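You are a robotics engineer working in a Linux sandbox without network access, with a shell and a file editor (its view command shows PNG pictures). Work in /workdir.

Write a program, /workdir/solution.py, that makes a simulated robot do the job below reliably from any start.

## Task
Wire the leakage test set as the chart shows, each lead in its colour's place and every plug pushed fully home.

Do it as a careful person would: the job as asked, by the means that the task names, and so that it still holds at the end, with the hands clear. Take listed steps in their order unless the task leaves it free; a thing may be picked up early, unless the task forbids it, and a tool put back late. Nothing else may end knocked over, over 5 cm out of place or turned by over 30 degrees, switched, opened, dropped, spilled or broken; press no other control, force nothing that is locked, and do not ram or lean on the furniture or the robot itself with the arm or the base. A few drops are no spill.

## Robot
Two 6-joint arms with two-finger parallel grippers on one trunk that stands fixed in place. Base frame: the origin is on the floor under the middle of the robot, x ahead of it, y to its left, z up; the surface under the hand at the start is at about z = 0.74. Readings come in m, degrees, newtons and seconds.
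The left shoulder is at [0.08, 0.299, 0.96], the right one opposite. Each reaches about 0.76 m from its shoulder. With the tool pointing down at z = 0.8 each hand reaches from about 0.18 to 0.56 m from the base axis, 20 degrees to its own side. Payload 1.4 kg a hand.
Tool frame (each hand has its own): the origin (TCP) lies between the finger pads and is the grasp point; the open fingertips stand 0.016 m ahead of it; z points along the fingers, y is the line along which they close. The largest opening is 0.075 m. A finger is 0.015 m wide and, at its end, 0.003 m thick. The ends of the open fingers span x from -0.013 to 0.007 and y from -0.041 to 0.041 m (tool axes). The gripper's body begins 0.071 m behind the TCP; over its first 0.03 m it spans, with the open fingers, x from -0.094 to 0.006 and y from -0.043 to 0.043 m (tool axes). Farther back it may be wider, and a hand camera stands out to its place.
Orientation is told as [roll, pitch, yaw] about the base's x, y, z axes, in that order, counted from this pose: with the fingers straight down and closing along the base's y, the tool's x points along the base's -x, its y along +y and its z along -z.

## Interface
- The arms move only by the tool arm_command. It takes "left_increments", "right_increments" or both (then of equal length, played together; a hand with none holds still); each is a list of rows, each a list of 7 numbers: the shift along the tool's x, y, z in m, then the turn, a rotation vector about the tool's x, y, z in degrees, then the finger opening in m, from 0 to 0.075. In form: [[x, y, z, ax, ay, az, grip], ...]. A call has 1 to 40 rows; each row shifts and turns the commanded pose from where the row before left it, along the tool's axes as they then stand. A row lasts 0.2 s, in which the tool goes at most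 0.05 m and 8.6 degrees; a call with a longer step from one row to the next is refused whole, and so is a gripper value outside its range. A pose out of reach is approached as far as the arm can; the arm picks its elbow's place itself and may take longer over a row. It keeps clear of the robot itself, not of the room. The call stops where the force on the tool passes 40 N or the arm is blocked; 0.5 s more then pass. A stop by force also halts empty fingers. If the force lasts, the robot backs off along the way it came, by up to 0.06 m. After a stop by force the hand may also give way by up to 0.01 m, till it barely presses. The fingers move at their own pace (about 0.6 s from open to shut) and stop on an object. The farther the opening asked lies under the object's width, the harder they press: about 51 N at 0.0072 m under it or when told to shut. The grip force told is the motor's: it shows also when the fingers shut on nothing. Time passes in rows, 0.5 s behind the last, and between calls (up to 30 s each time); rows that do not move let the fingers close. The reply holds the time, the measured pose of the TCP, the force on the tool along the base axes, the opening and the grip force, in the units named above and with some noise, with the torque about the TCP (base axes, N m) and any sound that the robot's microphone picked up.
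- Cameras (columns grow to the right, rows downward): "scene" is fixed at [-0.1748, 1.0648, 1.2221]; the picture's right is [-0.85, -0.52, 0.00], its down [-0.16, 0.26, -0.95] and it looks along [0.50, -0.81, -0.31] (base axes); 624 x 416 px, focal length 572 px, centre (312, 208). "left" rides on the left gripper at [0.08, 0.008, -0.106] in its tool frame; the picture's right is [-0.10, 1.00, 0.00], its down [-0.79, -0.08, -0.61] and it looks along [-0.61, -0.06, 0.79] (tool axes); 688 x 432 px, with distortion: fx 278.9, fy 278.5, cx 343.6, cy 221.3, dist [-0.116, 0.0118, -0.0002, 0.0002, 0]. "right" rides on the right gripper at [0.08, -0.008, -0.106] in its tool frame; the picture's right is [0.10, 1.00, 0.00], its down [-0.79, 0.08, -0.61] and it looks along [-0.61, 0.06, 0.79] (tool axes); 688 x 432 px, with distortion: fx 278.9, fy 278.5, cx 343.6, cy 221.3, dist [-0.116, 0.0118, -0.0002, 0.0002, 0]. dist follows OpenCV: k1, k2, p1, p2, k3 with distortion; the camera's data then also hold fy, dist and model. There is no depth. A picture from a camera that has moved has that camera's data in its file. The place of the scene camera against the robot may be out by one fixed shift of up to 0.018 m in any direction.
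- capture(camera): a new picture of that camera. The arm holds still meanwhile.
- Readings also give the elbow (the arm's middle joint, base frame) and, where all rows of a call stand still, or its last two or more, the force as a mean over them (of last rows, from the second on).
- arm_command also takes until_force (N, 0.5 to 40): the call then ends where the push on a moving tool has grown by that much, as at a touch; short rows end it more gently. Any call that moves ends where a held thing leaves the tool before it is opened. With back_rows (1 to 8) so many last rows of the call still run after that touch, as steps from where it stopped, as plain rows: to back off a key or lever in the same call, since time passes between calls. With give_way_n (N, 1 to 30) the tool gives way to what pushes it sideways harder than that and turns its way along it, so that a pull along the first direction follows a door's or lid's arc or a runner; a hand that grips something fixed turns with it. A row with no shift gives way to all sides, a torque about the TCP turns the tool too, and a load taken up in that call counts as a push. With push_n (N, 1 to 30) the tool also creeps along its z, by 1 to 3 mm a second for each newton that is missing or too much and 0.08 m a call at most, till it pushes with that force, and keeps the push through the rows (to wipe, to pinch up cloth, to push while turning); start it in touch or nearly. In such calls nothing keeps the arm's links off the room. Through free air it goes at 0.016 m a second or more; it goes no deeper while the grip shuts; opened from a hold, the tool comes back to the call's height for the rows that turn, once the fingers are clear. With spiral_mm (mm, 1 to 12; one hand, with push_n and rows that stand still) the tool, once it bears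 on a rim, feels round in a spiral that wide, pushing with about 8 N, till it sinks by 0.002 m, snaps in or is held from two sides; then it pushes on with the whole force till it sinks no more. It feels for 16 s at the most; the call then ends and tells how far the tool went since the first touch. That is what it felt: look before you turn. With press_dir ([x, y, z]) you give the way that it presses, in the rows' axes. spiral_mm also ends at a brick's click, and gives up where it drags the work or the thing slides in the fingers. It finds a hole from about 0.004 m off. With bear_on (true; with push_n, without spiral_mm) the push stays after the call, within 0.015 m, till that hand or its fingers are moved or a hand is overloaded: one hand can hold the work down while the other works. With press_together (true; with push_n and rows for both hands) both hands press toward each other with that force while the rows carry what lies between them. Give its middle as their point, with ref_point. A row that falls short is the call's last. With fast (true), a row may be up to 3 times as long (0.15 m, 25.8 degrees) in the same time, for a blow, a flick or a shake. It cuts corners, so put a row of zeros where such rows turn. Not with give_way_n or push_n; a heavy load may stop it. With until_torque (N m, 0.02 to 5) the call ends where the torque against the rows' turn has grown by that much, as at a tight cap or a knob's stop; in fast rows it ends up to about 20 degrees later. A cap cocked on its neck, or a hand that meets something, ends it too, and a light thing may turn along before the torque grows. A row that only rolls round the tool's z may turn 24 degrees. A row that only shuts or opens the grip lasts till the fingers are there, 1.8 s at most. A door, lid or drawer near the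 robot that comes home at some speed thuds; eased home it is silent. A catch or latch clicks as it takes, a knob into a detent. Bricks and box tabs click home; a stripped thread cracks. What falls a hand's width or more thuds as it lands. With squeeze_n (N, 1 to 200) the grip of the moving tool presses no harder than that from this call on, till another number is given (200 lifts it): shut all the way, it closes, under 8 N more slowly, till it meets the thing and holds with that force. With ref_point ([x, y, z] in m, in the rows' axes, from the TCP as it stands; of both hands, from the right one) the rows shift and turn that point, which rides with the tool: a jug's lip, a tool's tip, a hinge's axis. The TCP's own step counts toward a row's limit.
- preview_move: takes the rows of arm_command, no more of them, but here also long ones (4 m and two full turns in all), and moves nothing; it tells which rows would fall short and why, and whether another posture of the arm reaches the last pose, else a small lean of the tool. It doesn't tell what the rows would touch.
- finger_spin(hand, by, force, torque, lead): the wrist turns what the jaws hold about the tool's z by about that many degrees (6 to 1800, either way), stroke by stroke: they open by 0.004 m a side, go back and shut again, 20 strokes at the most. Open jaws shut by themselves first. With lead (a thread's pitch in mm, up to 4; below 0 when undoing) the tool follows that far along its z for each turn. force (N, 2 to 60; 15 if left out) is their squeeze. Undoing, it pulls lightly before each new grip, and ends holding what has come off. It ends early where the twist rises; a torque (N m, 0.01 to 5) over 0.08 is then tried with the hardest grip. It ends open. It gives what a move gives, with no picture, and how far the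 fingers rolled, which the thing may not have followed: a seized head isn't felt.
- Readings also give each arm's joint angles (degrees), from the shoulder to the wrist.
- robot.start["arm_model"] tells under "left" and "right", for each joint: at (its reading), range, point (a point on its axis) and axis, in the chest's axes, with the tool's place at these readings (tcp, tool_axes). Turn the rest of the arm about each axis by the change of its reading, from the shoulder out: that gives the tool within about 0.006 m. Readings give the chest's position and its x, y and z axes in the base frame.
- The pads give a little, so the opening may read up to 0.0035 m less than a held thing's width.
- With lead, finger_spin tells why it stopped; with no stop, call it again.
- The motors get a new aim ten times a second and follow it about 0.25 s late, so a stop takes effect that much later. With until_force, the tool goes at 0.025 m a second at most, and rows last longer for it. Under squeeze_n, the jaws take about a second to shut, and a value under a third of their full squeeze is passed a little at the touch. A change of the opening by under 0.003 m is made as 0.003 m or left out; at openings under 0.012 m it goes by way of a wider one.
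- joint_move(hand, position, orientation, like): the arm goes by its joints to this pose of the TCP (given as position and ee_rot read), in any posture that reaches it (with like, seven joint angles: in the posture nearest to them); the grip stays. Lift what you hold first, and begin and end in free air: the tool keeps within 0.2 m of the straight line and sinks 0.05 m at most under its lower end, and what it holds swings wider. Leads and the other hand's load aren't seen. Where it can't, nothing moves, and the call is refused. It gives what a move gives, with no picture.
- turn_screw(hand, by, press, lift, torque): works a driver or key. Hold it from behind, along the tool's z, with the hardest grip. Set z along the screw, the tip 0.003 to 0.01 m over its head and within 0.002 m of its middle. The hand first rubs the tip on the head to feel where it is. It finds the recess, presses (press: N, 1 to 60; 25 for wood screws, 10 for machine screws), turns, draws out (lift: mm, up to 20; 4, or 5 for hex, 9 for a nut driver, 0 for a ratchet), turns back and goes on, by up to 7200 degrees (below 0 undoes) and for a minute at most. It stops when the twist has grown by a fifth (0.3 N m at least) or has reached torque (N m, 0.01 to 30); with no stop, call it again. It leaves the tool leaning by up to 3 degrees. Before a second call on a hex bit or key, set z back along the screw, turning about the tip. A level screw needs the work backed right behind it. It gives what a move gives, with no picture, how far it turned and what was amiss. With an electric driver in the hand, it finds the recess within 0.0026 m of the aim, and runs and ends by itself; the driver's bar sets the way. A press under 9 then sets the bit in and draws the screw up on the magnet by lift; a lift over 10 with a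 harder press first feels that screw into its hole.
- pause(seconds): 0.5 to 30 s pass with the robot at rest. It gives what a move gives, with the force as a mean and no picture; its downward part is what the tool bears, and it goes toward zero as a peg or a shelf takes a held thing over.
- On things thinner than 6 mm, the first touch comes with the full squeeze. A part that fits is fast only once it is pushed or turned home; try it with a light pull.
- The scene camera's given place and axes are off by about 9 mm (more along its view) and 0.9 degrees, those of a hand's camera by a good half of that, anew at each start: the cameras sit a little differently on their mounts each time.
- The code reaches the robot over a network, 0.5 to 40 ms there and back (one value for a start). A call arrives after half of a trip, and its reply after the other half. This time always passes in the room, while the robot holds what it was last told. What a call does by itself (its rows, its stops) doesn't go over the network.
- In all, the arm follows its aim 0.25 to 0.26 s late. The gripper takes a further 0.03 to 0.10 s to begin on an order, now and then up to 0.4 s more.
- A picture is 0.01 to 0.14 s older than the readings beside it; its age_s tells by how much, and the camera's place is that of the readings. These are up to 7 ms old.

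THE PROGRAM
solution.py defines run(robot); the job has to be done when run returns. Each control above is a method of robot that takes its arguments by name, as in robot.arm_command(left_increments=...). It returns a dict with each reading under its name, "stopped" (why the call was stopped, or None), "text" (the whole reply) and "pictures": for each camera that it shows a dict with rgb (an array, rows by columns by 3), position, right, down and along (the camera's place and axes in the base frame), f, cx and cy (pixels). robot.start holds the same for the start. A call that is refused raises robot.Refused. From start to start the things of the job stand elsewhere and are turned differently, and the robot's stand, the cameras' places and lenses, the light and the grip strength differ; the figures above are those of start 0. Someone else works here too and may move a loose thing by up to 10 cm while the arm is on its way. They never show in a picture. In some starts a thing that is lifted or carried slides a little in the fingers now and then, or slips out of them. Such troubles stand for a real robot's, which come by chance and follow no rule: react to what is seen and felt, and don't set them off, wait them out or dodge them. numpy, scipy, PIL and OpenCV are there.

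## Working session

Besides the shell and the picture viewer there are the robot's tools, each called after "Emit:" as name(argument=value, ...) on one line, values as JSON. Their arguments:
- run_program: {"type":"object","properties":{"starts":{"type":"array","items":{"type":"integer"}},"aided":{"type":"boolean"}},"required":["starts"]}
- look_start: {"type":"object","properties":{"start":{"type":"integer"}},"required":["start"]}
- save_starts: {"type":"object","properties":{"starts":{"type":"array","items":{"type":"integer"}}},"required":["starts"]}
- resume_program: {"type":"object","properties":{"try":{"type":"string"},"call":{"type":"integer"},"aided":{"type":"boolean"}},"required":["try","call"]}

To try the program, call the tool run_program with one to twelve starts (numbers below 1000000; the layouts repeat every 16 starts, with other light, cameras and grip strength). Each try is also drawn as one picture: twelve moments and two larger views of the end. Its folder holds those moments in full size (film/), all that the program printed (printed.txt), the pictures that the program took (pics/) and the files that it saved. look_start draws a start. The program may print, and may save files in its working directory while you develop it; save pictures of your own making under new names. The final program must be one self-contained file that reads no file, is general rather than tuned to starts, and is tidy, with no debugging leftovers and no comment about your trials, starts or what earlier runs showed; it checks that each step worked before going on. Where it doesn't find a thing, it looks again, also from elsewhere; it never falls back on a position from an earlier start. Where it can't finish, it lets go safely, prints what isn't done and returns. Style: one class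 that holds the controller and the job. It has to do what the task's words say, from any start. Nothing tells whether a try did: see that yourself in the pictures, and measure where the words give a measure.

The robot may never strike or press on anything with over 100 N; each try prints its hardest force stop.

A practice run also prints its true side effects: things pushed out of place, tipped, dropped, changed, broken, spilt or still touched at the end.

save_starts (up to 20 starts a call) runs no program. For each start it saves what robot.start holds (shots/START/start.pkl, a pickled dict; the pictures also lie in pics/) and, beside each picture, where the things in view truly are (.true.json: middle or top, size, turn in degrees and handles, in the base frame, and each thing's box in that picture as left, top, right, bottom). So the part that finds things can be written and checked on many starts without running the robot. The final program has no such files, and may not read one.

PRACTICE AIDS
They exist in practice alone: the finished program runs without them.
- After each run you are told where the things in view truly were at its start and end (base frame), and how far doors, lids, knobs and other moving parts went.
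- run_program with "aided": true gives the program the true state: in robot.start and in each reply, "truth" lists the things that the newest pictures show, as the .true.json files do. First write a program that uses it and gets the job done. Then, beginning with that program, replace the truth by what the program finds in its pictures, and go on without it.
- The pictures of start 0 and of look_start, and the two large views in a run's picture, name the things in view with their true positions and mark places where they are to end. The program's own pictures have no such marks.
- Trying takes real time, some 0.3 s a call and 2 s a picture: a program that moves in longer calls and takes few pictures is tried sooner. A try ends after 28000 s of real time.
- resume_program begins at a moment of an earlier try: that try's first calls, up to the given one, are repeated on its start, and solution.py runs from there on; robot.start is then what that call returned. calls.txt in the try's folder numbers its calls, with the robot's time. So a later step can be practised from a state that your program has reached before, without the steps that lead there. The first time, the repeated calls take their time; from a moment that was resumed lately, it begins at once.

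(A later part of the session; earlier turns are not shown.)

View /workdir/v/s0.png

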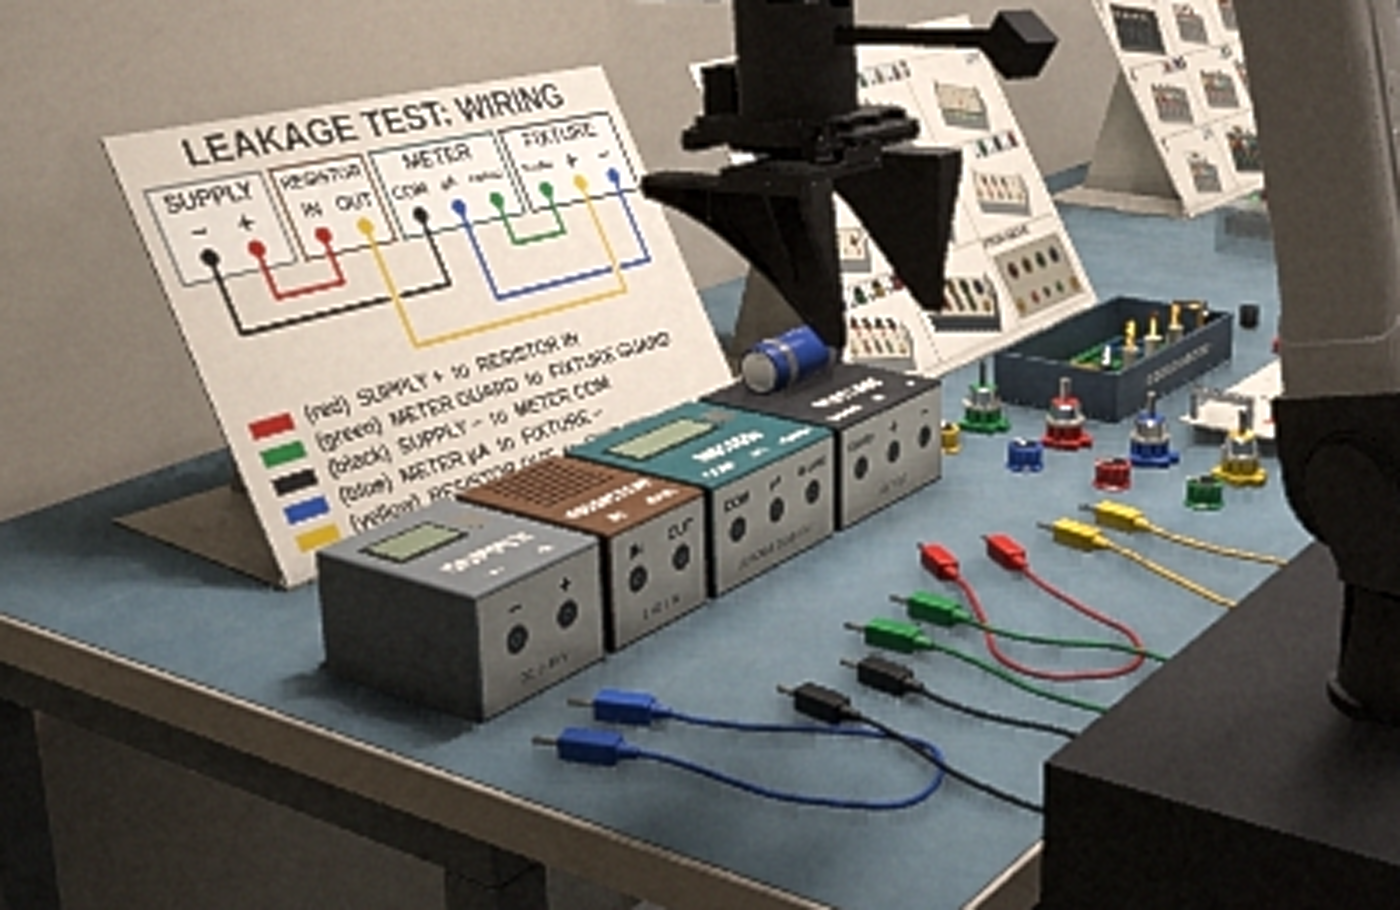

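View /workdir/v/m_scene_0.png

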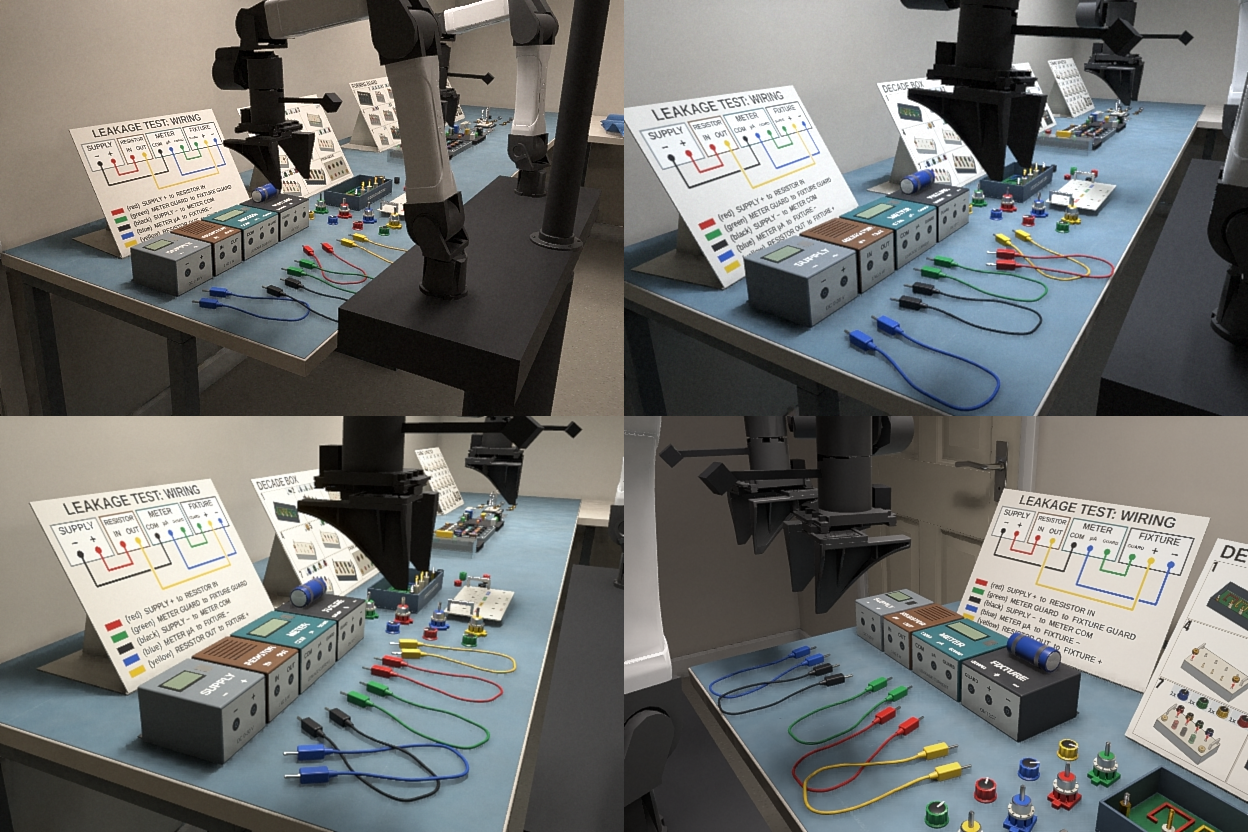

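View /workdir/v/m_scene_1.png

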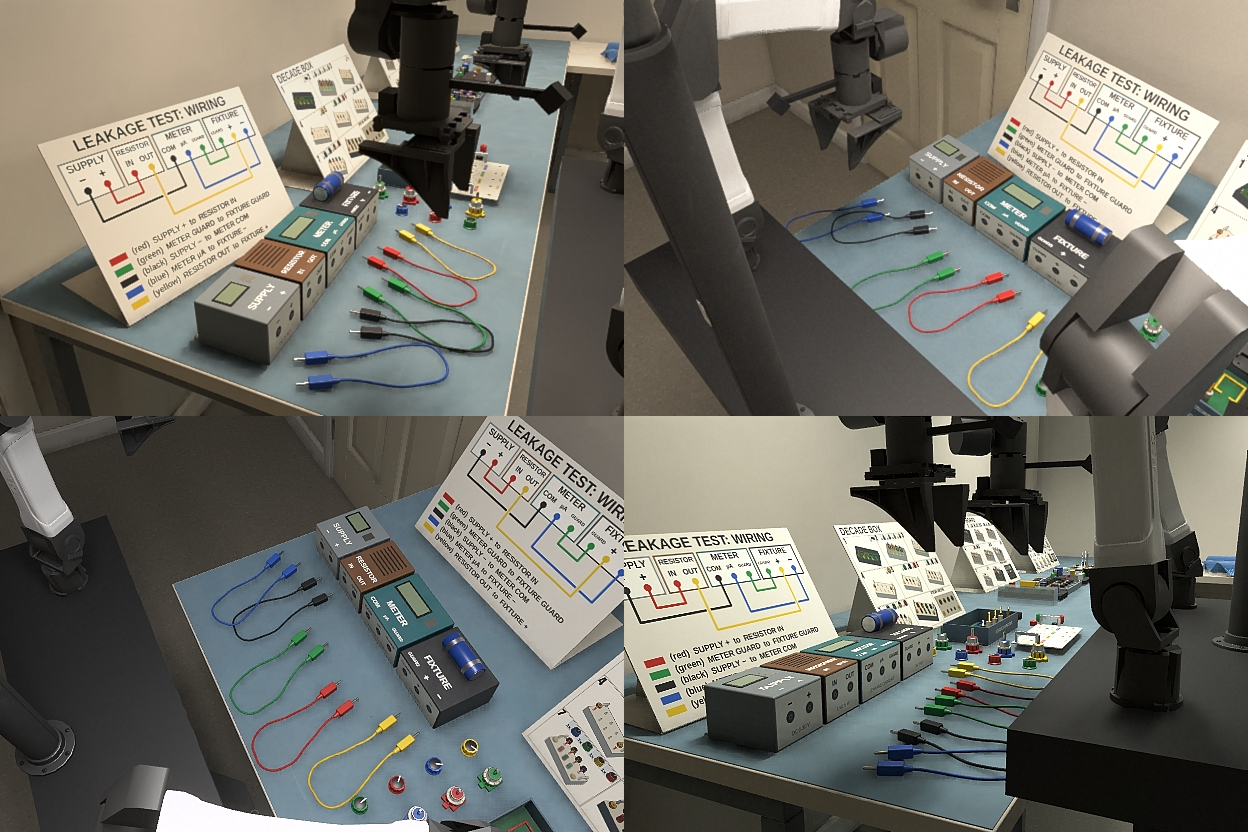

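View /workdir/v/m_scene_2.png

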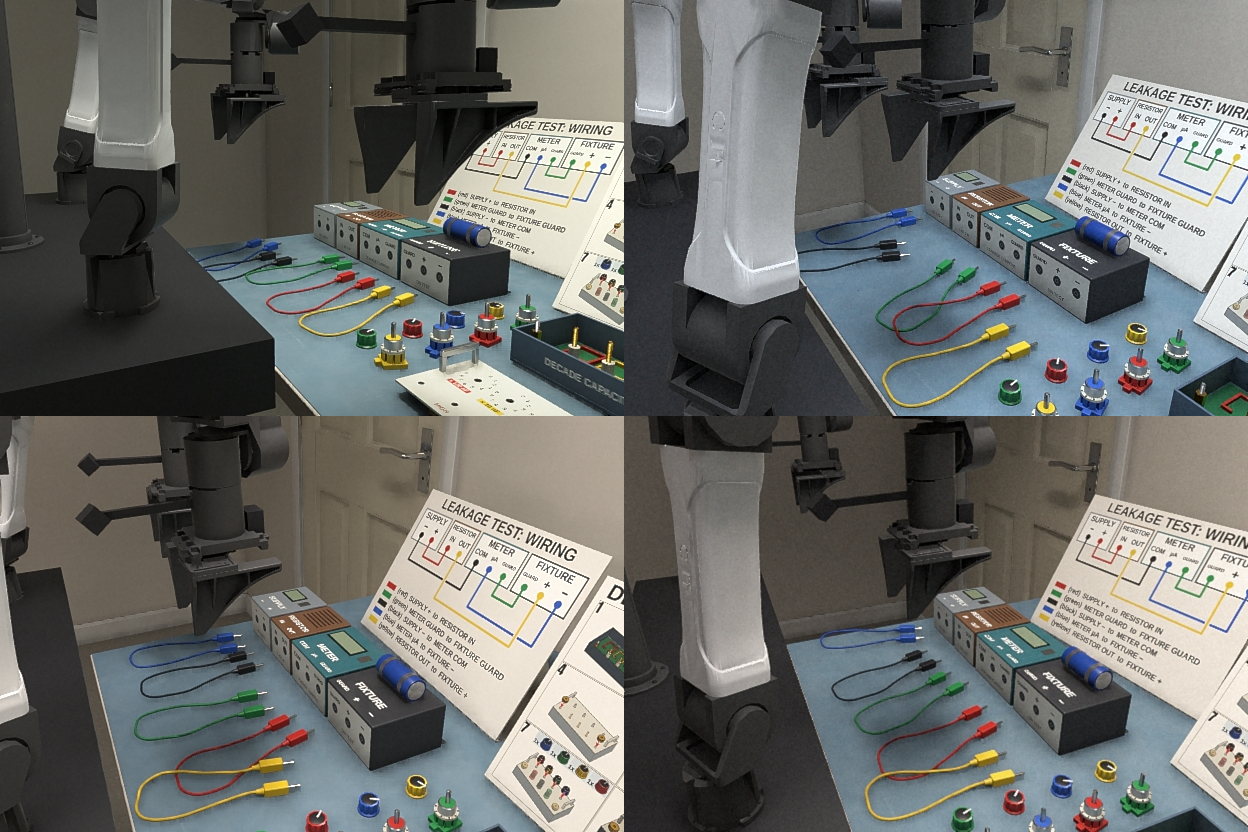

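View /workdir/v/m_scene_3.png

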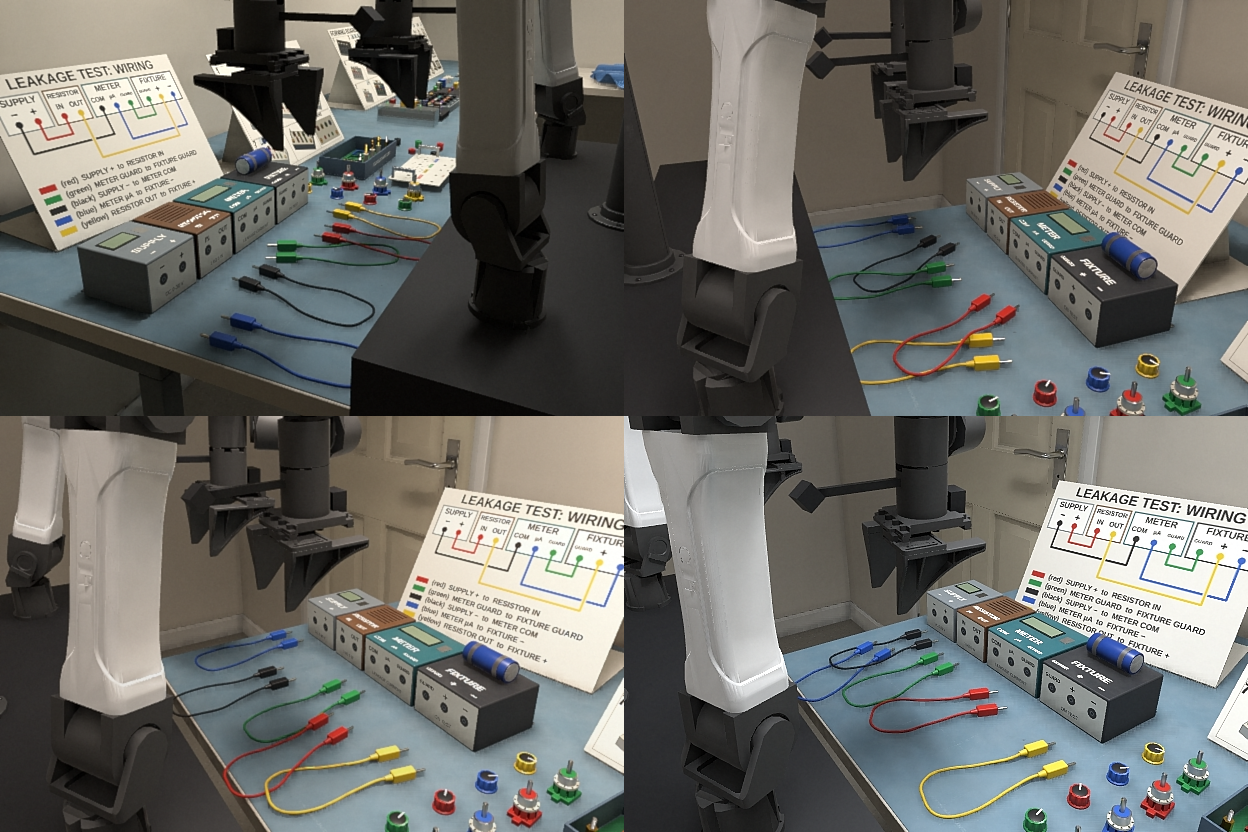

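View /workdir/v/m_left_0.png

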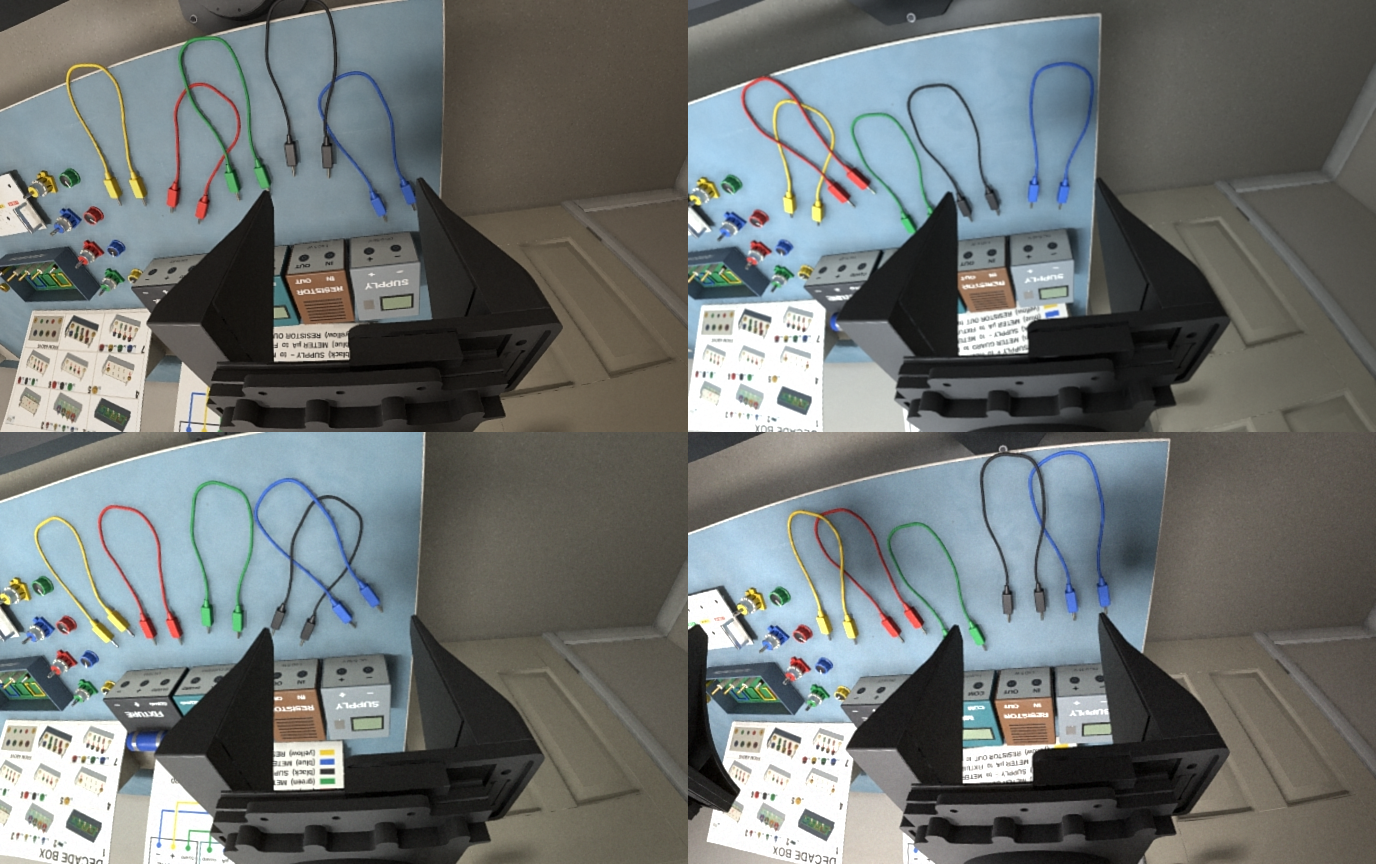

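```bash
cd /workdir; python3 -c "
import pickle, json, numpy as np
for i in range(16):
    d=pickle.load(open(f'shots/{i}/start.pkl','rb'))
    print(i,'L',d['left_position'],d['left_ee_rot'],'R',d['right_position'],d['right_ee_rot'],'chest',d['chest position'], d['arm_model']['left']['point'][0], d['arm_model']['right']['point'][0])
    th={}
    for c in ['scene','left','right']:
        for t in json.load(open(f'shots/{i}/pics/000_{c}.true.json'))['things']:
            th[(t['name'],tuple(t.get('centre',t.get('top'))))]=t
        p=d['pictures'][c]
        print('    ',c,p['position'],p['f'],p.get('fy'),p['cx'],p['cy'],p.get('dist'),p['rgb'].shape)
    print('   ',' '.join(f\"{k[0].split()[0][:3]}({k[1][0]:.3f},{k[1][1]:.3f},{k[1][2]:.3f},{t['yaw']+90:.0f})\" for k,t in th.items() if 'plug' in k[0]))
    print('   ',[(k,t.get('yaw')) for k,t in th.items() if 'plug' not in k[0] and 'lead' not in k[0]])
"
```

```text
0 L [0.3351, 0.2843, 0.9889] [-0.2, -0.4, 0.0] R [0.3015, -0.3933, 0.9862] [-0.5, 0.1, -0.2] chest [-0.0001, -0.0, 0.96] [0.06, 0.3, -0.0409] [0.06, -0.3, -0.0409]
     scene [-0.1748  1.0648  1.2221] 571.5 None 312.0 208.0 None (416, 624, 3)
     left [0.2551 0.2918 1.0948] 278.9 278.5 343.6 221.3 [-0.116   0.0118 -0.0002  0.0002  0.    ] (432, 688, 3)
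     right [ 0.2216 -0.4002  1.0927] 278.9 278.5 343.6 221.3 [-0.116   0.0118 -0.0002  0.0002  0.    ] (432, 688, 3)
    blu(0.475,0.361,0.747,18) blu(0.490,0.317,0.747,18) bla(0.404,0.253,0.747,-7) bla(0.394,0.206,0.747,-7) gre(0.420,0.159,0.747,3) gre(0.421,0.113,0.747,-4) red(0.456,0.043,0.747,-35) red(0.429,0.006,0.747,-33) yel(0.406,-0.042,0.747,-9) yel(0.398,-0.088,0.747,-9)
    [(('dial panel', (0.38, -0.388, 0.768)), -90.0)]
1 L [0.2933, 0.3048, 0.9889] [0.2, 0.2, -0.2] R [0.3003, -0.3919, 0.9873] [-0.3, 0.1, -0.2] chest [0.0001, -0.0, 0.96] [0.06, 0.3, -0.0409] [0.06, -0.3, -0.0409]
     scene [0.1145 0.7843 1.1091] 499.7 None 312.0 208.0 None (416, 624, 3)
     left [0.2138 0.3132 1.0956] 278.9 278.5 343.6 221.3 [-0.116   0.0118 -0.0002  0.0002  0.    ] (432, 688, 3)
     right [ 0.2215 -0.3987  1.0938] 278.9 278.5 343.6 221.3 [-0.116   0.0118 -0.0002  0.0002  0.    ] (432, 688, 3)
    blu(0.469,0.356,0.747,-12) blu(0.460,0.311,0.747,-12) bla(0.466,0.249,0.747,8) bla(0.473,0.204,0.747,8) gre(0.491,0.150,0.747,4) gre(0.494,0.104,0.747,4) red(0.398,0.066,0.747,24) red(0.416,0.022,0.747,18) yel(0.444,-0.042,0.747,-32) yel(0.420,-0.081,0.747,-31)
    [(('dial panel', (0.38, -0.388, 0.768)), -90.0)]
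2 L [0.2984, 0.2576, 0.9889] [-0.3, 0.0, -0.2] R [0.2901, -0.4141, 0.9869] [-0.5, 0.1, -0.2] chest [-0.0, 0.0001, 0.9598] [0.06, 0.3, -0.0409] [0.06, -0.3, -0.0409]
     scene [0.15   0.7912 1.1362] 571.5 None 312.0 208.0 None (416, 624, 3)
     left [0.2193 0.2658 1.0953] 278.9 278.5 343.6 221.3 [-0.116   0.0118 -0.0002  0.0002  0.    ] (432, 688, 3)
     right [ 0.2104 -0.421   1.0933] 278.9 278.5 343.6 221.3 [-0.116   0.0118 -0.0002  0.0002  0.    ] (432, 688, 3)
    blu(0.392,0.296,0.747,32) blu(0.415,0.256,0.747,31) bla(0.439,0.193,0.747,-29) bla(0.417,0.153,0.747,-30) gre(0.415,0.094,0.747,-17) gre(0.402,0.050,0.747,-17) red(0.417,-0.009,0.747,-4) red(0.414,-0.055,0.747,-4) yel(0.395,-0.098,0.747,22) yel(0.412,-0.140,0.747,22)
    [(('dial panel', (0.33, -0.438, 0.768)), -90.0)]
3 L [0.3177, 0.1056, 0.9889] [0.1, -0.2, -0.1] R [0.2925, -0.1612, 0.989] [0.3, -0.1, 0.2] chest [-0.0, 0.0001, 0.96] [0.06, 0.3, -0.0409] [0.06, -0.3, -0.0409]
     scene [ 0.0617 -0.7331  1.1999] 570.8 None 312.0 208.0 None (416, 624, 3)
     left [0.2375 0.1141 1.0957] 278.9 278.5 343.6 221.3 [-0.116   0.0118 -0.0002  0.0002  0.    ] (432, 688, 3)
     right [ 0.2136 -0.1692  1.0953] 278.9 278.5 343.6 221.3 [-0.116   0.0118 -0.0002  0.0002  0.    ] (432, 688, 3)
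    blu(0.421,0.189,0.747,9) blu(0.427,0.144,0.747,7) bla(0.422,0.100,0.747,1) bla(0.422,0.053,0.747,-5) gre(0.472,0.000,0.747,13) gre(0.482,-0.045,0.747,13) red(0.432,-0.090,0.747,16) red(0.444,-0.134,0.747,16) yel(0.440,-0.211,0.747,-12) yel(0.427,-0.256,0.747,-13)
    [(('green pointer knob', (0.36, -0.31, 0.749)), -75.0)]
4 L [0.2851, 0.1745, 1.0121] [-0.1, 0.0, -0.1] R [0.271, -0.4453, 0.988] [-0.6, 0.0, -0.1] chest [-0.0001, -0.0001, 0.9601] [0.06, 0.3, -0.0409] [0.06, -0.3, -0.0409]
     scene [0.2011 0.7484 1.2713] 528.3 None 312.0 208.0 None (416, 624, 3)
     left [0.2053 0.1822 1.1183] 278.9 278.5 343.6 221.3 [-0.116   0.0118 -0.0002  0.0002  0.    ] (432, 688, 3)
     right [ 0.191  -0.4518  1.0945] 278.9 278.5 343.6 221.3 [-0.116   0.0118 -0.0002  0.0002  0.    ] (432, 688, 3)
    blu(0.418,0.270,0.747,32) blu(0.442,0.231,0.747,32) bla(0.391,0.147,0.747,19) bla(0.406,0.106,0.747,6) gre(0.420,0.050,0.747,-22) gre(0.390,0.009,0.747,-18) red(0.446,-0.043,0.747,-19) red(0.431,-0.086,0.747,-19) yel(0.421,-0.159,0.747,-29) yel(0.399,-0.199,0.747,-29)
    [(('dial panel', (0.33, -0.488, 0.768)), -90.0)]
5 L [0.2705, 0.2876, 0.9887] [-0.2, 0.0, -0.1] R [0.3053, -0.3823, 0.9867] [-0.4, 0.1, -0.2] chest [0.0, 0.0001, 0.9601] [0.06, 0.3, -0.0409] [0.06, -0.3, -0.0409]
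     scene [-0.1294 -0.3843  1.5817] 571.5 None 312.0 208.0 None (416, 624, 3)
     left [0.1914 0.2967 1.0952] 278.9 278.5 343.6 221.3 [-0.116   0.0118 -0.0002  0.0002  0.    ] (432, 688, 3)
     right [ 0.2266 -0.3893  1.093 ] 278.9 278.5 343.6 221.3 [-0.116   0.0118 -0.0002  0.0002  0.    ] (432, 688, 3)
    blu(0.388,0.364,0.747,-25) blu(0.368,0.323,0.747,-25) bla(0.437,0.266,0.747,-33) bla(0.412,0.227,0.747,-33) gre(0.382,0.157,0.747,-17) gre(0.368,0.113,0.747,-17) red(0.426,0.041,0.747,-21) red(0.409,-0.001,0.747,-21) yel(0.408,-0.070,0.747,1) yel(0.409,-0.116,0.747,1)
    [(('dial panel', (0.33, -0.388, 0.768)), -90.0)]
6 L [0.2508, 0.4754, 0.988] [0.5, 0.0, 0.1] R [0.2699, -0.4477, 1.0151] [-0.5, 0.0, -0.2] chest [0.0, -0.0001, 0.96] [0.06, 0.3, -0.0409] [0.06, -0.3, -0.0409]
     scene [ 0.1879 -0.4563  1.6881] 571.5 None 312.0 208.0 None (416, 624, 3)
     left [0.1707 0.4821 1.0948] 278.9 278.5 343.6 221.3 [-0.116   0.0118 -0.0002  0.0002  0.    ] (432, 688, 3)
     right [ 0.1898 -0.4536  1.1216] 278.9 278.5 343.6 221.3 [-0.116   0.0118 -0.0002  0.0002  0.    ] (432, 688, 3)
    blu(0.450,0.270,0.747,24) blu(0.468,0.227,0.747,19) bla(0.491,0.178,0.747,7) bla(0.493,0.133,0.747,4) gre(0.417,0.072,0.747,18) gre(0.432,0.028,0.747,18) red(0.417,-0.054,0.747,13) red(0.427,-0.098,0.747,13) yel(0.481,-0.157,0.747,12) yel(0.490,-0.203,0.747,11)
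    [(('dial panel', (0.38, -0.488, 0.768)), -90.0)]
7 L [0.3092, 0.2454, 1.0133] [-0.2, 0.0, -0.1] R [0.2732, -0.0141, 0.989] [0.3, 0.0, 0.2] chest [-0.0, -0.0001, 0.96] [0.06, 0.3, -0.0409] [0.06, -0.3, -0.0409]
     scene [0.0197 0.8678 1.0635] 571.5 None 312.0 208.0 None (416, 624, 3)
     left [0.2305 0.2536 1.1197] 278.9 278.5 343.6 221.3 [-0.116   0.0118 -0.0002  0.0002  0.    ] (432, 688, 3)
     right [ 0.1937 -0.0236  1.0953] 278.9 278.5 343.6 221.3 [-0.116   0.0118 -0.0002  0.0002  0.    ] (432, 688, 3)
    blu(0.339,0.351,0.747,22) blu(0.350,0.308,0.747,28) bla(0.364,0.254,0.747,-11) bla(0.352,0.210,0.747,-11) gre(0.376,0.151,0.747,4) gre(0.379,0.105,0.747,4) red(0.387,0.063,0.747,-10) red(0.379,0.017,0.747,-10) yel(0.422,-0.043,0.747,2) yel(0.423,-0.089,0.747,2)
    [(('green pointer knob', (0.31, -0.16, 0.749)), -75.0)]
8 L [0.3039, 0.1401, 0.9889] [0.1, -0.2, -0.1] R [0.2697, -0.4471, 0.9862] [-0.6, -0.1, -0.1] chest [-0.0002, -0.0, 0.9601] [0.06, 0.3, -0.0409] [0.06, -0.3, -0.0409]
     scene [-0.0091 -0.8568  1.0727] 571.5 None 312.0 208.0 None (416, 624, 3)
     left [0.225  0.1481 1.0953] 278.9 278.5 343.6 221.3 [-0.116   0.0118 -0.0002  0.0002  0.    ] (432, 688, 3)
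     right [ 0.1905 -0.4543  1.093 ] 278.9 278.5 343.6 221.3 [-0.116   0.0118 -0.0002  0.0002  0.    ] (432, 688, 3)
    blu(0.406,0.260,0.747,29) blu(0.427,0.219,0.747,29) bla(0.395,0.155,0.747,11) bla(0.409,0.109,0.747,10) gre(0.496,0.081,0.747,3) gre(0.498,0.035,0.747,3) red(0.469,-0.023,0.747,16) red(0.482,-0.068,0.747,16) yel(0.482,-0.116,0.747,16) yel(0.495,-0.160,0.747,16)
    [(('dial panel', (0.38, -0.488, 0.768)), -90.0)]
9 L [0.2954, 0.1547, 0.989] [-0.3, 0.0, -0.1] R [0.3081, -0.1288, 1.0106] [0.3, 0.0, 0.1] chest [0.0, 0.0001, 0.9601] [0.06, 0.3, -0.0409] [0.06, -0.3, -0.0409]
     scene [ 0.0364 -0.647   1.1965] 533.3 None 312.0 208.0 None (416, 624, 3)
     left [0.2155 0.1627 1.0955] 278.9 278.5 343.6 221.3 [-0.116   0.0118 -0.0002  0.0002  0.    ] (432, 688, 3)
     right [ 0.2283 -0.1372  1.1169] 278.9 278.5 343.6 221.3 [-0.116   0.0118 -0.0002  0.0002  0.    ] (432, 688, 3)
    blu(0.493,0.275,0.747,-3) blu(0.490,0.229,0.747,-3) bla(0.411,0.155,0.747,-20) bla(0.396,0.111,0.747,-20) gre(0.456,0.038,0.747,24) gre(0.475,-0.005,0.747,21) red(0.483,-0.061,0.747,3) red(0.485,-0.107,0.747,1) yel(0.425,-0.158,0.747,0) yel(0.424,-0.204,0.747,0)
    [(('green pointer knob', (0.36, -0.26, 0.749)), -75.0)]
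10 L [0.3147, 0.1128, 0.9888] [0.0, -0.3, -0.1] R [0.2923, -0.161, 0.9889] [0.2, 0.0, 0.2] chest [-0.0, 0.0001, 0.96] [0.06, 0.3, -0.0409] [0.06, -0.3, -0.0409]
     scene [ 0.1753 -0.7497  1.2657] 562.3 None 312.0 208.0 None (416, 624, 3)
     left [0.2353 0.1215 1.0952] 278.9 278.5 343.6 221.3 [-0.116   0.0118 -0.0002  0.0002  0.    ] (432, 688, 3)
     right [ 0.2136 -0.1694  1.0952] 278.9 278.5 343.6 221.3 [-0.116   0.0118 -0.0002  0.0002  0.    ] (432, 688, 3)
    blu(0.435,0.195,0.747,-10) blu(0.428,0.149,0.747,-10) bla(0.433,0.114,0.747,1) bla(0.433,0.068,0.747,1) gre(0.407,-0.016,0.747,-7) gre(0.401,-0.062,0.747,-7) red(0.425,-0.103,0.747,12) red(0.435,-0.148,0.747,12) yel(0.379,-0.190,0.747,-13) yel(0.368,-0.235,0.747,-14)
    [(('green pointer knob', (0.31, -0.31, 0.749)), -75.0)]
11 L [0.272, 0.4455, 0.9854] [0.6, -0.1, 0.2] R [0.2925, -0.1605, 0.9889] [0.2, 0.0, 0.2] chest [0.0001, -0.0001, 0.9599] [0.06, 0.3, -0.0409] [0.06, -0.3, -0.0409]
     scene [ 0.1076 -0.7137  1.2408] 519.4 None 312.0 208.0 None (416, 624, 3)
     left [0.1917 0.451  1.092 ] 278.9 278.5 343.6 221.3 [-0.116   0.0118 -0.0002  0.0002  0.    ] (432, 688, 3)
     right [ 0.2123 -0.1689  1.0952] 278.9 278.5 343.6 221.3 [-0.116   0.0118 -0.0002  0.0002  0.    ] (432, 688, 3)
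    blu(0.437,0.210,0.747,-18) blu(0.423,0.166,0.747,-18) bla(0.408,0.099,0.747,14) bla(0.419,0.054,0.747,14) gre(0.418,0.005,0.747,18) gre(0.432,-0.039,0.747,18) red(0.427,-0.114,0.747,12) red(0.429,-0.161,0.747,16) yel(0.398,-0.222,0.747,0) yel(0.398,-0.266,0.747,-5)
    [(('green pointer knob', (0.31, -0.31, 0.749)), -75.0)]
12 L [0.3198, 0.2313, 0.989] [-0.1, 0.0, -0.1] R [0.2649, -0.0699, 0.9886] [0.2, -0.2, 0.1] chest [0.0, -0.0001, 0.96] [0.06, 0.3, -0.0409] [0.06, -0.3, -0.0409]
     scene [0.012  0.7984 1.1461] 571.5 None 312.0 208.0 None (416, 624, 3)
     left [0.24   0.2388 1.0956] 278.9 278.5 343.6 221.3 [-0.116   0.0118 -0.0002  0.0002  0.    ] (432, 688, 3)
     right [ 0.1844 -0.0785  1.0947] 278.9 278.5 343.6 221.3 [-0.116   0.0118 -0.0002  0.0002  0.    ] (432, 688, 3)
    blu(0.376,0.328,0.747,1) blu(0.377,0.282,0.747,1) bla(0.422,0.193,0.747,-8) bla(0.415,0.147,0.747,-8) gre(0.414,0.100,0.747,27) gre(0.435,0.059,0.747,27) red(0.382,-0.003,0.747,2) red(0.383,-0.049,0.747,1) yel(0.409,-0.111,0.747,-6) yel(0.404,-0.157,0.747,-6)
    [(('green pointer knob', (0.31, -0.21, 0.749)), -75.0)]
13 L [0.3002, 0.1486, 0.9891] [0.0, -0.2, -0.1] R [0.2666, -0.0616, 0.9891] [0.1, -0.2, 0.2] chest [-0.0, 0.0002, 0.9599] [0.06, 0.3, -0.0409] [0.06, -0.3, -0.0409]
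     scene [ 0.1077 -0.6841  1.2084] 551.8 None 312.0 208.0 None (416, 624, 3)
     left [0.2206 0.1558 1.095 ] 278.9 278.5 343.6 221.3 [-0.116   0.0118 -0.0002  0.0002  0.    ] (432, 688, 3)
     right [ 0.1866 -0.0705  1.0952] 278.9 278.5 343.6 221.3 [-0.116   0.0118 -0.0002  0.0002  0.    ] (432, 688, 3)
    blu(0.360,0.264,0.747,-2) blu(0.358,0.218,0.747,-2) bla(0.382,0.160,0.747,27) bla(0.404,0.120,0.747,28) gre(0.365,0.061,0.747,0) gre(0.360,0.016,0.747,-9) red(0.394,-0.055,0.747,28) red(0.415,-0.096,0.747,28) yel(0.359,-0.144,0.747,-14) yel(0.348,-0.189,0.747,-14)
    [(('green pointer knob', (0.31, -0.26, 0.749)), -75.0)]
14 L [0.3078, 0.1283, 0.989] [-0.3, 0.0, -0.1] R [0.3097, -0.1258, 0.9889] [-0.2, -0.1, 0.2] chest [0.0001, -0.0, 0.9597] [0.06, 0.3, -0.0409] [0.06, -0.3, -0.0409]
     scene [ 0.0306 -0.6817  1.2245] 550.6 None 312.0 208.0 None (416, 624, 3)
     left [0.2286 0.1373 1.0953] 278.9 278.5 343.6 221.3 [-0.116   0.0118 -0.0002  0.0002  0.    ] (432, 688, 3)
     right [ 0.2306 -0.1339  1.0952] 278.9 278.5 343.6 221.3 [-0.116   0.0118 -0.0002  0.0002  0.    ] (432, 688, 3)
    blu(0.484,0.222,0.747,1) blu(0.485,0.176,0.747,1) bla(0.399,0.095,0.747,-1) bla(0.398,0.049,0.747,-1) gre(0.470,-0.003,0.747,8) gre(0.477,-0.049,0.747,8) red(0.397,-0.081,0.747,14) red(0.403,-0.126,0.747,12) yel(0.439,-0.200,0.747,-11) yel(0.430,-0.245,0.747,-12)
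    [(('green pointer knob', (0.36, -0.31, 0.749)), -75.0)]
15 L [0.2883, 0.4204, 0.9864] [0.5, -0.1, 0.2] R [0.2883, -0.1684, 0.989] [0.1, 0.1, 0.2] chest [-0.0001, 0.0002, 0.9599] [0.06, 0.3, -0.0409] [0.06, -0.3, -0.0409]
     scene [ 0.0234 -0.69    1.239 ] 529.7 None 312.0 208.0 None (416, 624, 3)
     left [0.2095 0.4275 1.0934] 278.9 278.5 343.6 221.3 [-0.116   0.0118 -0.0002  0.0002  0.    ] (432, 688, 3)
     right [ 0.2092 -0.1774  1.0956] 278.9 278.5 343.6 221.3 [-0.116   0.0118 -0.0002  0.0002  0.    ] (432, 688, 3)
    blu(0.391,0.136,0.747,19) blu(0.406,0.092,0.747,19) bla(0.496,0.129,0.747,-6) bla(0.491,0.083,0.747,-6) gre(0.471,0.032,0.747,3) gre(0.473,-0.014,0.747,3) red(0.475,-0.113,0.747,-22) red(0.458,-0.156,0.747,-22) yel(0.459,-0.264,0.747,-10) yel(0.451,-0.310,0.747,-10)
    [(('green pointer knob', (0.36, -0.36, 0.749)), -75.0)]
```

```bash
cd /workdir; cat > solution.py <<'EOF'
import numpy as np, pickle, os, time
from scipy.spatial.transform import Rotation as Rot
R0=np.diag([-1.,1,-1])
def rot(e): return Rot.from_euler('xyz',e,degrees=True).as_matrix()@R0
def ori(yaw,tilt): return rot([0,-tilt,yaw])
class C:
    def __init__(s,robot):
        s.r=robot; s.last=robot.start; s.log=[]
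        s.cmd={h:s.pose(h) for h in('left','right')}; s.grip={'left':.075,'right':.075}
    def pose(s,h): return np.array(s.last[h+'_position']),rot(s.last[h+'_ee_rot'])
    def move(s,h,p,R,grip=None,step=.03,**kw):
        p0,Ra=s.cmd[h]; p=np.array(p,float)
        if grip is not None: s.grip[h]=grip
        rv=Rot.from_matrix(Ra.T@R).as_rotvec()
        n=int(max(1,np.ceil(np.linalg.norm(p-p0)/step),np.ceil(np.degrees(np.linalg.norm(rv))/7)))
        rows=[];Rc=Ra
        for i in range(n):
            rows.append([*(Rc.T@(p-p0)/n),*np.degrees(rv/n),s.grip[h]]); Rc=Rc@Rot.from_rotvec(rv/n).as_matrix()
        s.last=s.r.arm_command(**{h+'_increments':[[float(v) for v in r] for r in rows]},**kw); s.cmd[h]=(p,R)
        q,Q=s.pose(h)
        print(h,'cmd',p.round(4),'err',((q-p)*1000).round(1),np.degrees(Rot.from_matrix(Q@R.T).as_rotvec()).round(1),'F',s.last[h+'_ft_force'],'gap',s.last[h+'_finger_gap'],s.last['stopped'],'t',s.last['clock'],list(s.last['pictures']),s.last[h+'_joint angles'])
    def cap(s,h):
        o=s.r.capture(camera=h); s.log.append(o); return o
def run(robot):
    print(os.getcwd(), os.listdir('.'), os.path.exists('/workdir/shots'))
    c=C(robot)
    print(robot.start.get('truth'))
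    c.move('left',[.35,.15,.95],ori(0,25)); print(c.last['text']); print(c.last.keys())
    o=c.cap('left'); print(o['text']); print(o.keys())
    c.move('left',[.35,.15,.95],ori(0,25),grip=0.0)
    c.move('left',[.35,.15,.95],ori(0,25),grip=0.0)
    c.cap('left'); c.cap('scene')
    c.move('left',[.45,.15,.85],ori(0,25),grip=0.075);c.cap('left')
    c.move('left',[.50,.25,.80],ori(0,25));c.cap('left');c.cap('scene')
    c.move('left',[.50,.15,.80],ori(0,25));c.cap('left')
    c.move('left',[.50,.05,.80],ori(0,25));c.cap('left')
    c.move('left',[.50,-.05,.80],ori(0,25));c.cap('left')
    c.move('left',[.50,.15,.80],ori(0,25),grip=0.014);c.cap('left');c.cap('scene')
    for i in range(6):
        c.move('left',[.50,.15+.001*(i+1),.80],ori(0,25))
    for i in range(6):
        c.move('left',[.50,.156,.80+.001*(i+1)],ori(0,25))
    for i in range(6):
        c.move('left',[.50,.156,.806-.002*(i+1)],ori(0,25))
    c.move('left',[.45,.15,1.0],ori(0,45),grip=.075);c.cap('left')
    pickle.dump(c.log,open('log.pkl','wb'))
EOF
```

```text
(no output)
```

Emit:
run_program(starts=[1], aided=true)

```text
start 1: the program ran to its end; ended at 29 s after 40 calls; force stops 0; side effects: none; picture: runs/002_start1/film.png
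truly, at the start (base frame, m): blue test lead middle [0.349, 0.356, 0.743]; blue banana plug middle [0.469, 0.356, 0.747], turned -102.0 degrees; blue banana plug middle [0.46, 0.311, 0.747], turned -102.0 degrees; black test lead middle [0.353, 0.21, 0.743]; black banana plug middle [0.466, 0.249, 0.747], turned -82.0 degrees; black banana plug middle [0.473, 0.204, 0.747], turned -82.0 degrees; green test lead middle [0.375, 0.12, 0.743]; green banana plug middle [0.491, 0.15, 0.747], turned -86.0 degrees; green banana plug middle [0.494, 0.104, 0.747], turned -86.0 degrees; red test lead middle [0.297, 0.001, 0.745]; red banana plug middle [0.398, 0.066, 0.747], turned -66.0 degrees; red banana plug middle [0.416, 0.022, 0.747], turned -72.0 degrees; yellow test lead middle [0.332, 0.001, 0.743]; yellow banana plug middle [0.444, -0.042, 0.747], turned -122.0 degrees; yellow banana plug middle [0.42, -0.081, 0.747], turned -121.0 degrees; dial panel middle [0.38, -0.388, 0.768], turned -90.0 degrees
truly, at the end (base frame, m): blue test lead middle [0.349, 0.356, 0.743]; blue banana plug middle [0.469, 0.356, 0.747], turned -102.0 degrees; blue banana plug middle [0.46, 0.311, 0.747], turned -102.0 degrees; black test lead middle [0.353, 0.21, 0.743]; black banana plug middle [0.466, 0.249, 0.747], turned -82.0 degrees; black banana plug middle [0.473, 0.204, 0.747], turned -82.0 degrees; green test lead middle [0.375, 0.12, 0.743]; green banana plug middle [0.491, 0.15, 0.747], turned -86.0 degrees; green banana plug middle [0.494, 0.104, 0.747], turned -86.0 degrees; red test lead middle [0.297, 0.001, 0.745]; red banana plug middle [0.398, 0.066, 0.747], turned -66.0 degrees; red banana plug middle [0.416, 0.022, 0.747], turned -72.0 degrees; yellow test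 lead middle [0.332, 0.001, 0.743]; yellow banana plug middle [0.444, -0.042, 0.747], turned -122.0 degrees; yellow banana plug middle [0.42, -0.081, 0.747], turned -121.0 degrees; dial panel middle [0.38, -0.388, 0.768], turned -90.0 degrees
39.2, 0.0, 95.1, 21.9, 98.4, 18.3]
left cmd [0.5   0.154 0.8  ] err [-0.6  0.3 -0.6] [ 0.  -0.1  0.3] F [1.0, -0.3, -0.5] gap 0.0144 None t 16.4 [] [19.6, 39.2, 0.0, 95.1, 21.9, 98.3, 18.1]
left cmd [0.5   0.155 0.8  ] err [-0.8 -0.3 -0.4] [ 0.  -0.1  0.3] F [2.6, -0.8, -0.2] gap 0.0144 None t 17.1 [] [19.6, 39.1, 0.0, 95.2, 21.9, 98.3, 18.1]
left cmd [0.5   0.156 0.8  ] err [-0.9 -0.1 -0.4] [ 0.  -0.1  0.2] F [1.7, -0.1, -0.1] gap 0.0144 None t 17.9 [] [19.4, 39.1, 0.0, 95.3, 21.8, 98.2, 18.0]
left cmd [0.5   0.156 0.801] err [-1.2  0.3 -1.3] [0.  0.  0.3] F [1.4, -0.6, -0.9] gap 0.0144 None t 18.6 [] [19.4, 39.0, 0.0, 95.4, 21.8, 98.2, 17.9]
left cmd [0.5   0.156 0.802] err [-0.9  0.  -1.5] [ 0.  -0.1  0.2] F [-0.5, -0.8, -1.2] gap 0.0144 None t 19.4 [] [19.4, 38.9, 0.0, 95.4, 21.9, 98.2, 17.9]
left cmd [0.5   0.156 0.803] err [-0.6  0.3 -1.4] [-0.1 -0.2  0.3] F [0.6, -0.6, -0.9] gap 0.0144 None t 20.1 [] [19.4, 38.8, 0.0, 95.4, 21.9, 98.2, 17.9]
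left cmd [0.5   0.156 0.804] err [ 0.  -0.2 -1.4] [-0.1 -0.2  0.2] F [-0.5, 0.1, -1.1] gap 0.0144 None t 20.9 [] [19.4, 38.8, 0.0, 95.1, 22.2, 98.2, 17.9]
left cmd [0.5   0.156 0.805] err [ 0.3  0.2 -1.5] [-0.1 -0.2  0.3] F [-0.3, 0.0, 0.2] gap 0.0144 None t 21.6 [] [19.4, 38.7, 0.0, 95.0, 22.4, 98.2, 17.9]
left cmd [0.5   0.156 0.806] err [ 0.   0.2 -2. ] [-0.1 -0.2  0.3] F [-1.0, -0.5, -1.3] gap 0.0144 None t 22.4 [] [19.3, 38.6, 0.0, 95.0, 22.5, 98.2, 17.9]
left cmd [0.5   0.156 0.804] err [ 0.1  0.5 -0.2] [ 0.  -0.2  0.3] F [0.5, -0.8, -0.7] gap 0.0144 None t 23.1 [] [19.3, 38.6, 0.0, 95.0, 22.5, 98.2, 17.8]
left cmd [0.5   0.156 0.802] err [-0.2  0.2  1.1] [-0.1 -0.2  0.2] F [0.7, -0.3, 0.7] gap 0.0144 None t 23.9 [] [19.4, 38.7, 0.0, 95.1, 22.3, 98.1, 17.8]
left cmd [0.5   0.156 0.8  ] err [0.  0.7 0.9] [-0.1 -0.2  0.2] F [0.8, -1.4, 1.1] gap 0.0144 None t 24.6 [] [19.3, 38.9, 0.0, 95.3, 21.9, 98.1, 17.8]
left cmd [0.5   0.156 0.798] err [-0.3  0.4  0.7] [ 0.  -0.2  0.2] F [0.6, -0.6, 0.3] gap 0.0144 None t 25.4 [] [19.4, 39.1, 0.0, 95.4, 21.5, 98.1, 17.8]
left cmd [0.5   0.156 0.796] err [-0.2  0.6  0.1] [ 0.  -0.1  0.2] F [-3.4, 0.6, 1.5] gap 0.0144 None t 26.1 [] [19.3, 39.5, 0.0, 95.5, 21.2, 98.1, 17.8]
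left cmd [0.5   0.156 0.794] err [0.8 0.7 1.2] [-0.1 -0.2  0.2] F [-0.6, -0.9, 0.4] gap 0.0144 None t 26.9 [] [19.2, 39.6, 0.0, 95.5, 20.8, 98.1, 17.7]
left cmd [0.45 0.15 1.  ] err [-1.2  0.  -1.6] [ 0.1 -0.  -0.4] F [-1.0, 1.2, -1.9] gap 0.075 None t 29.0 [] [26.4, 3.6, 0.0, 105.1, 29.4, 108.2, 19.0]
```

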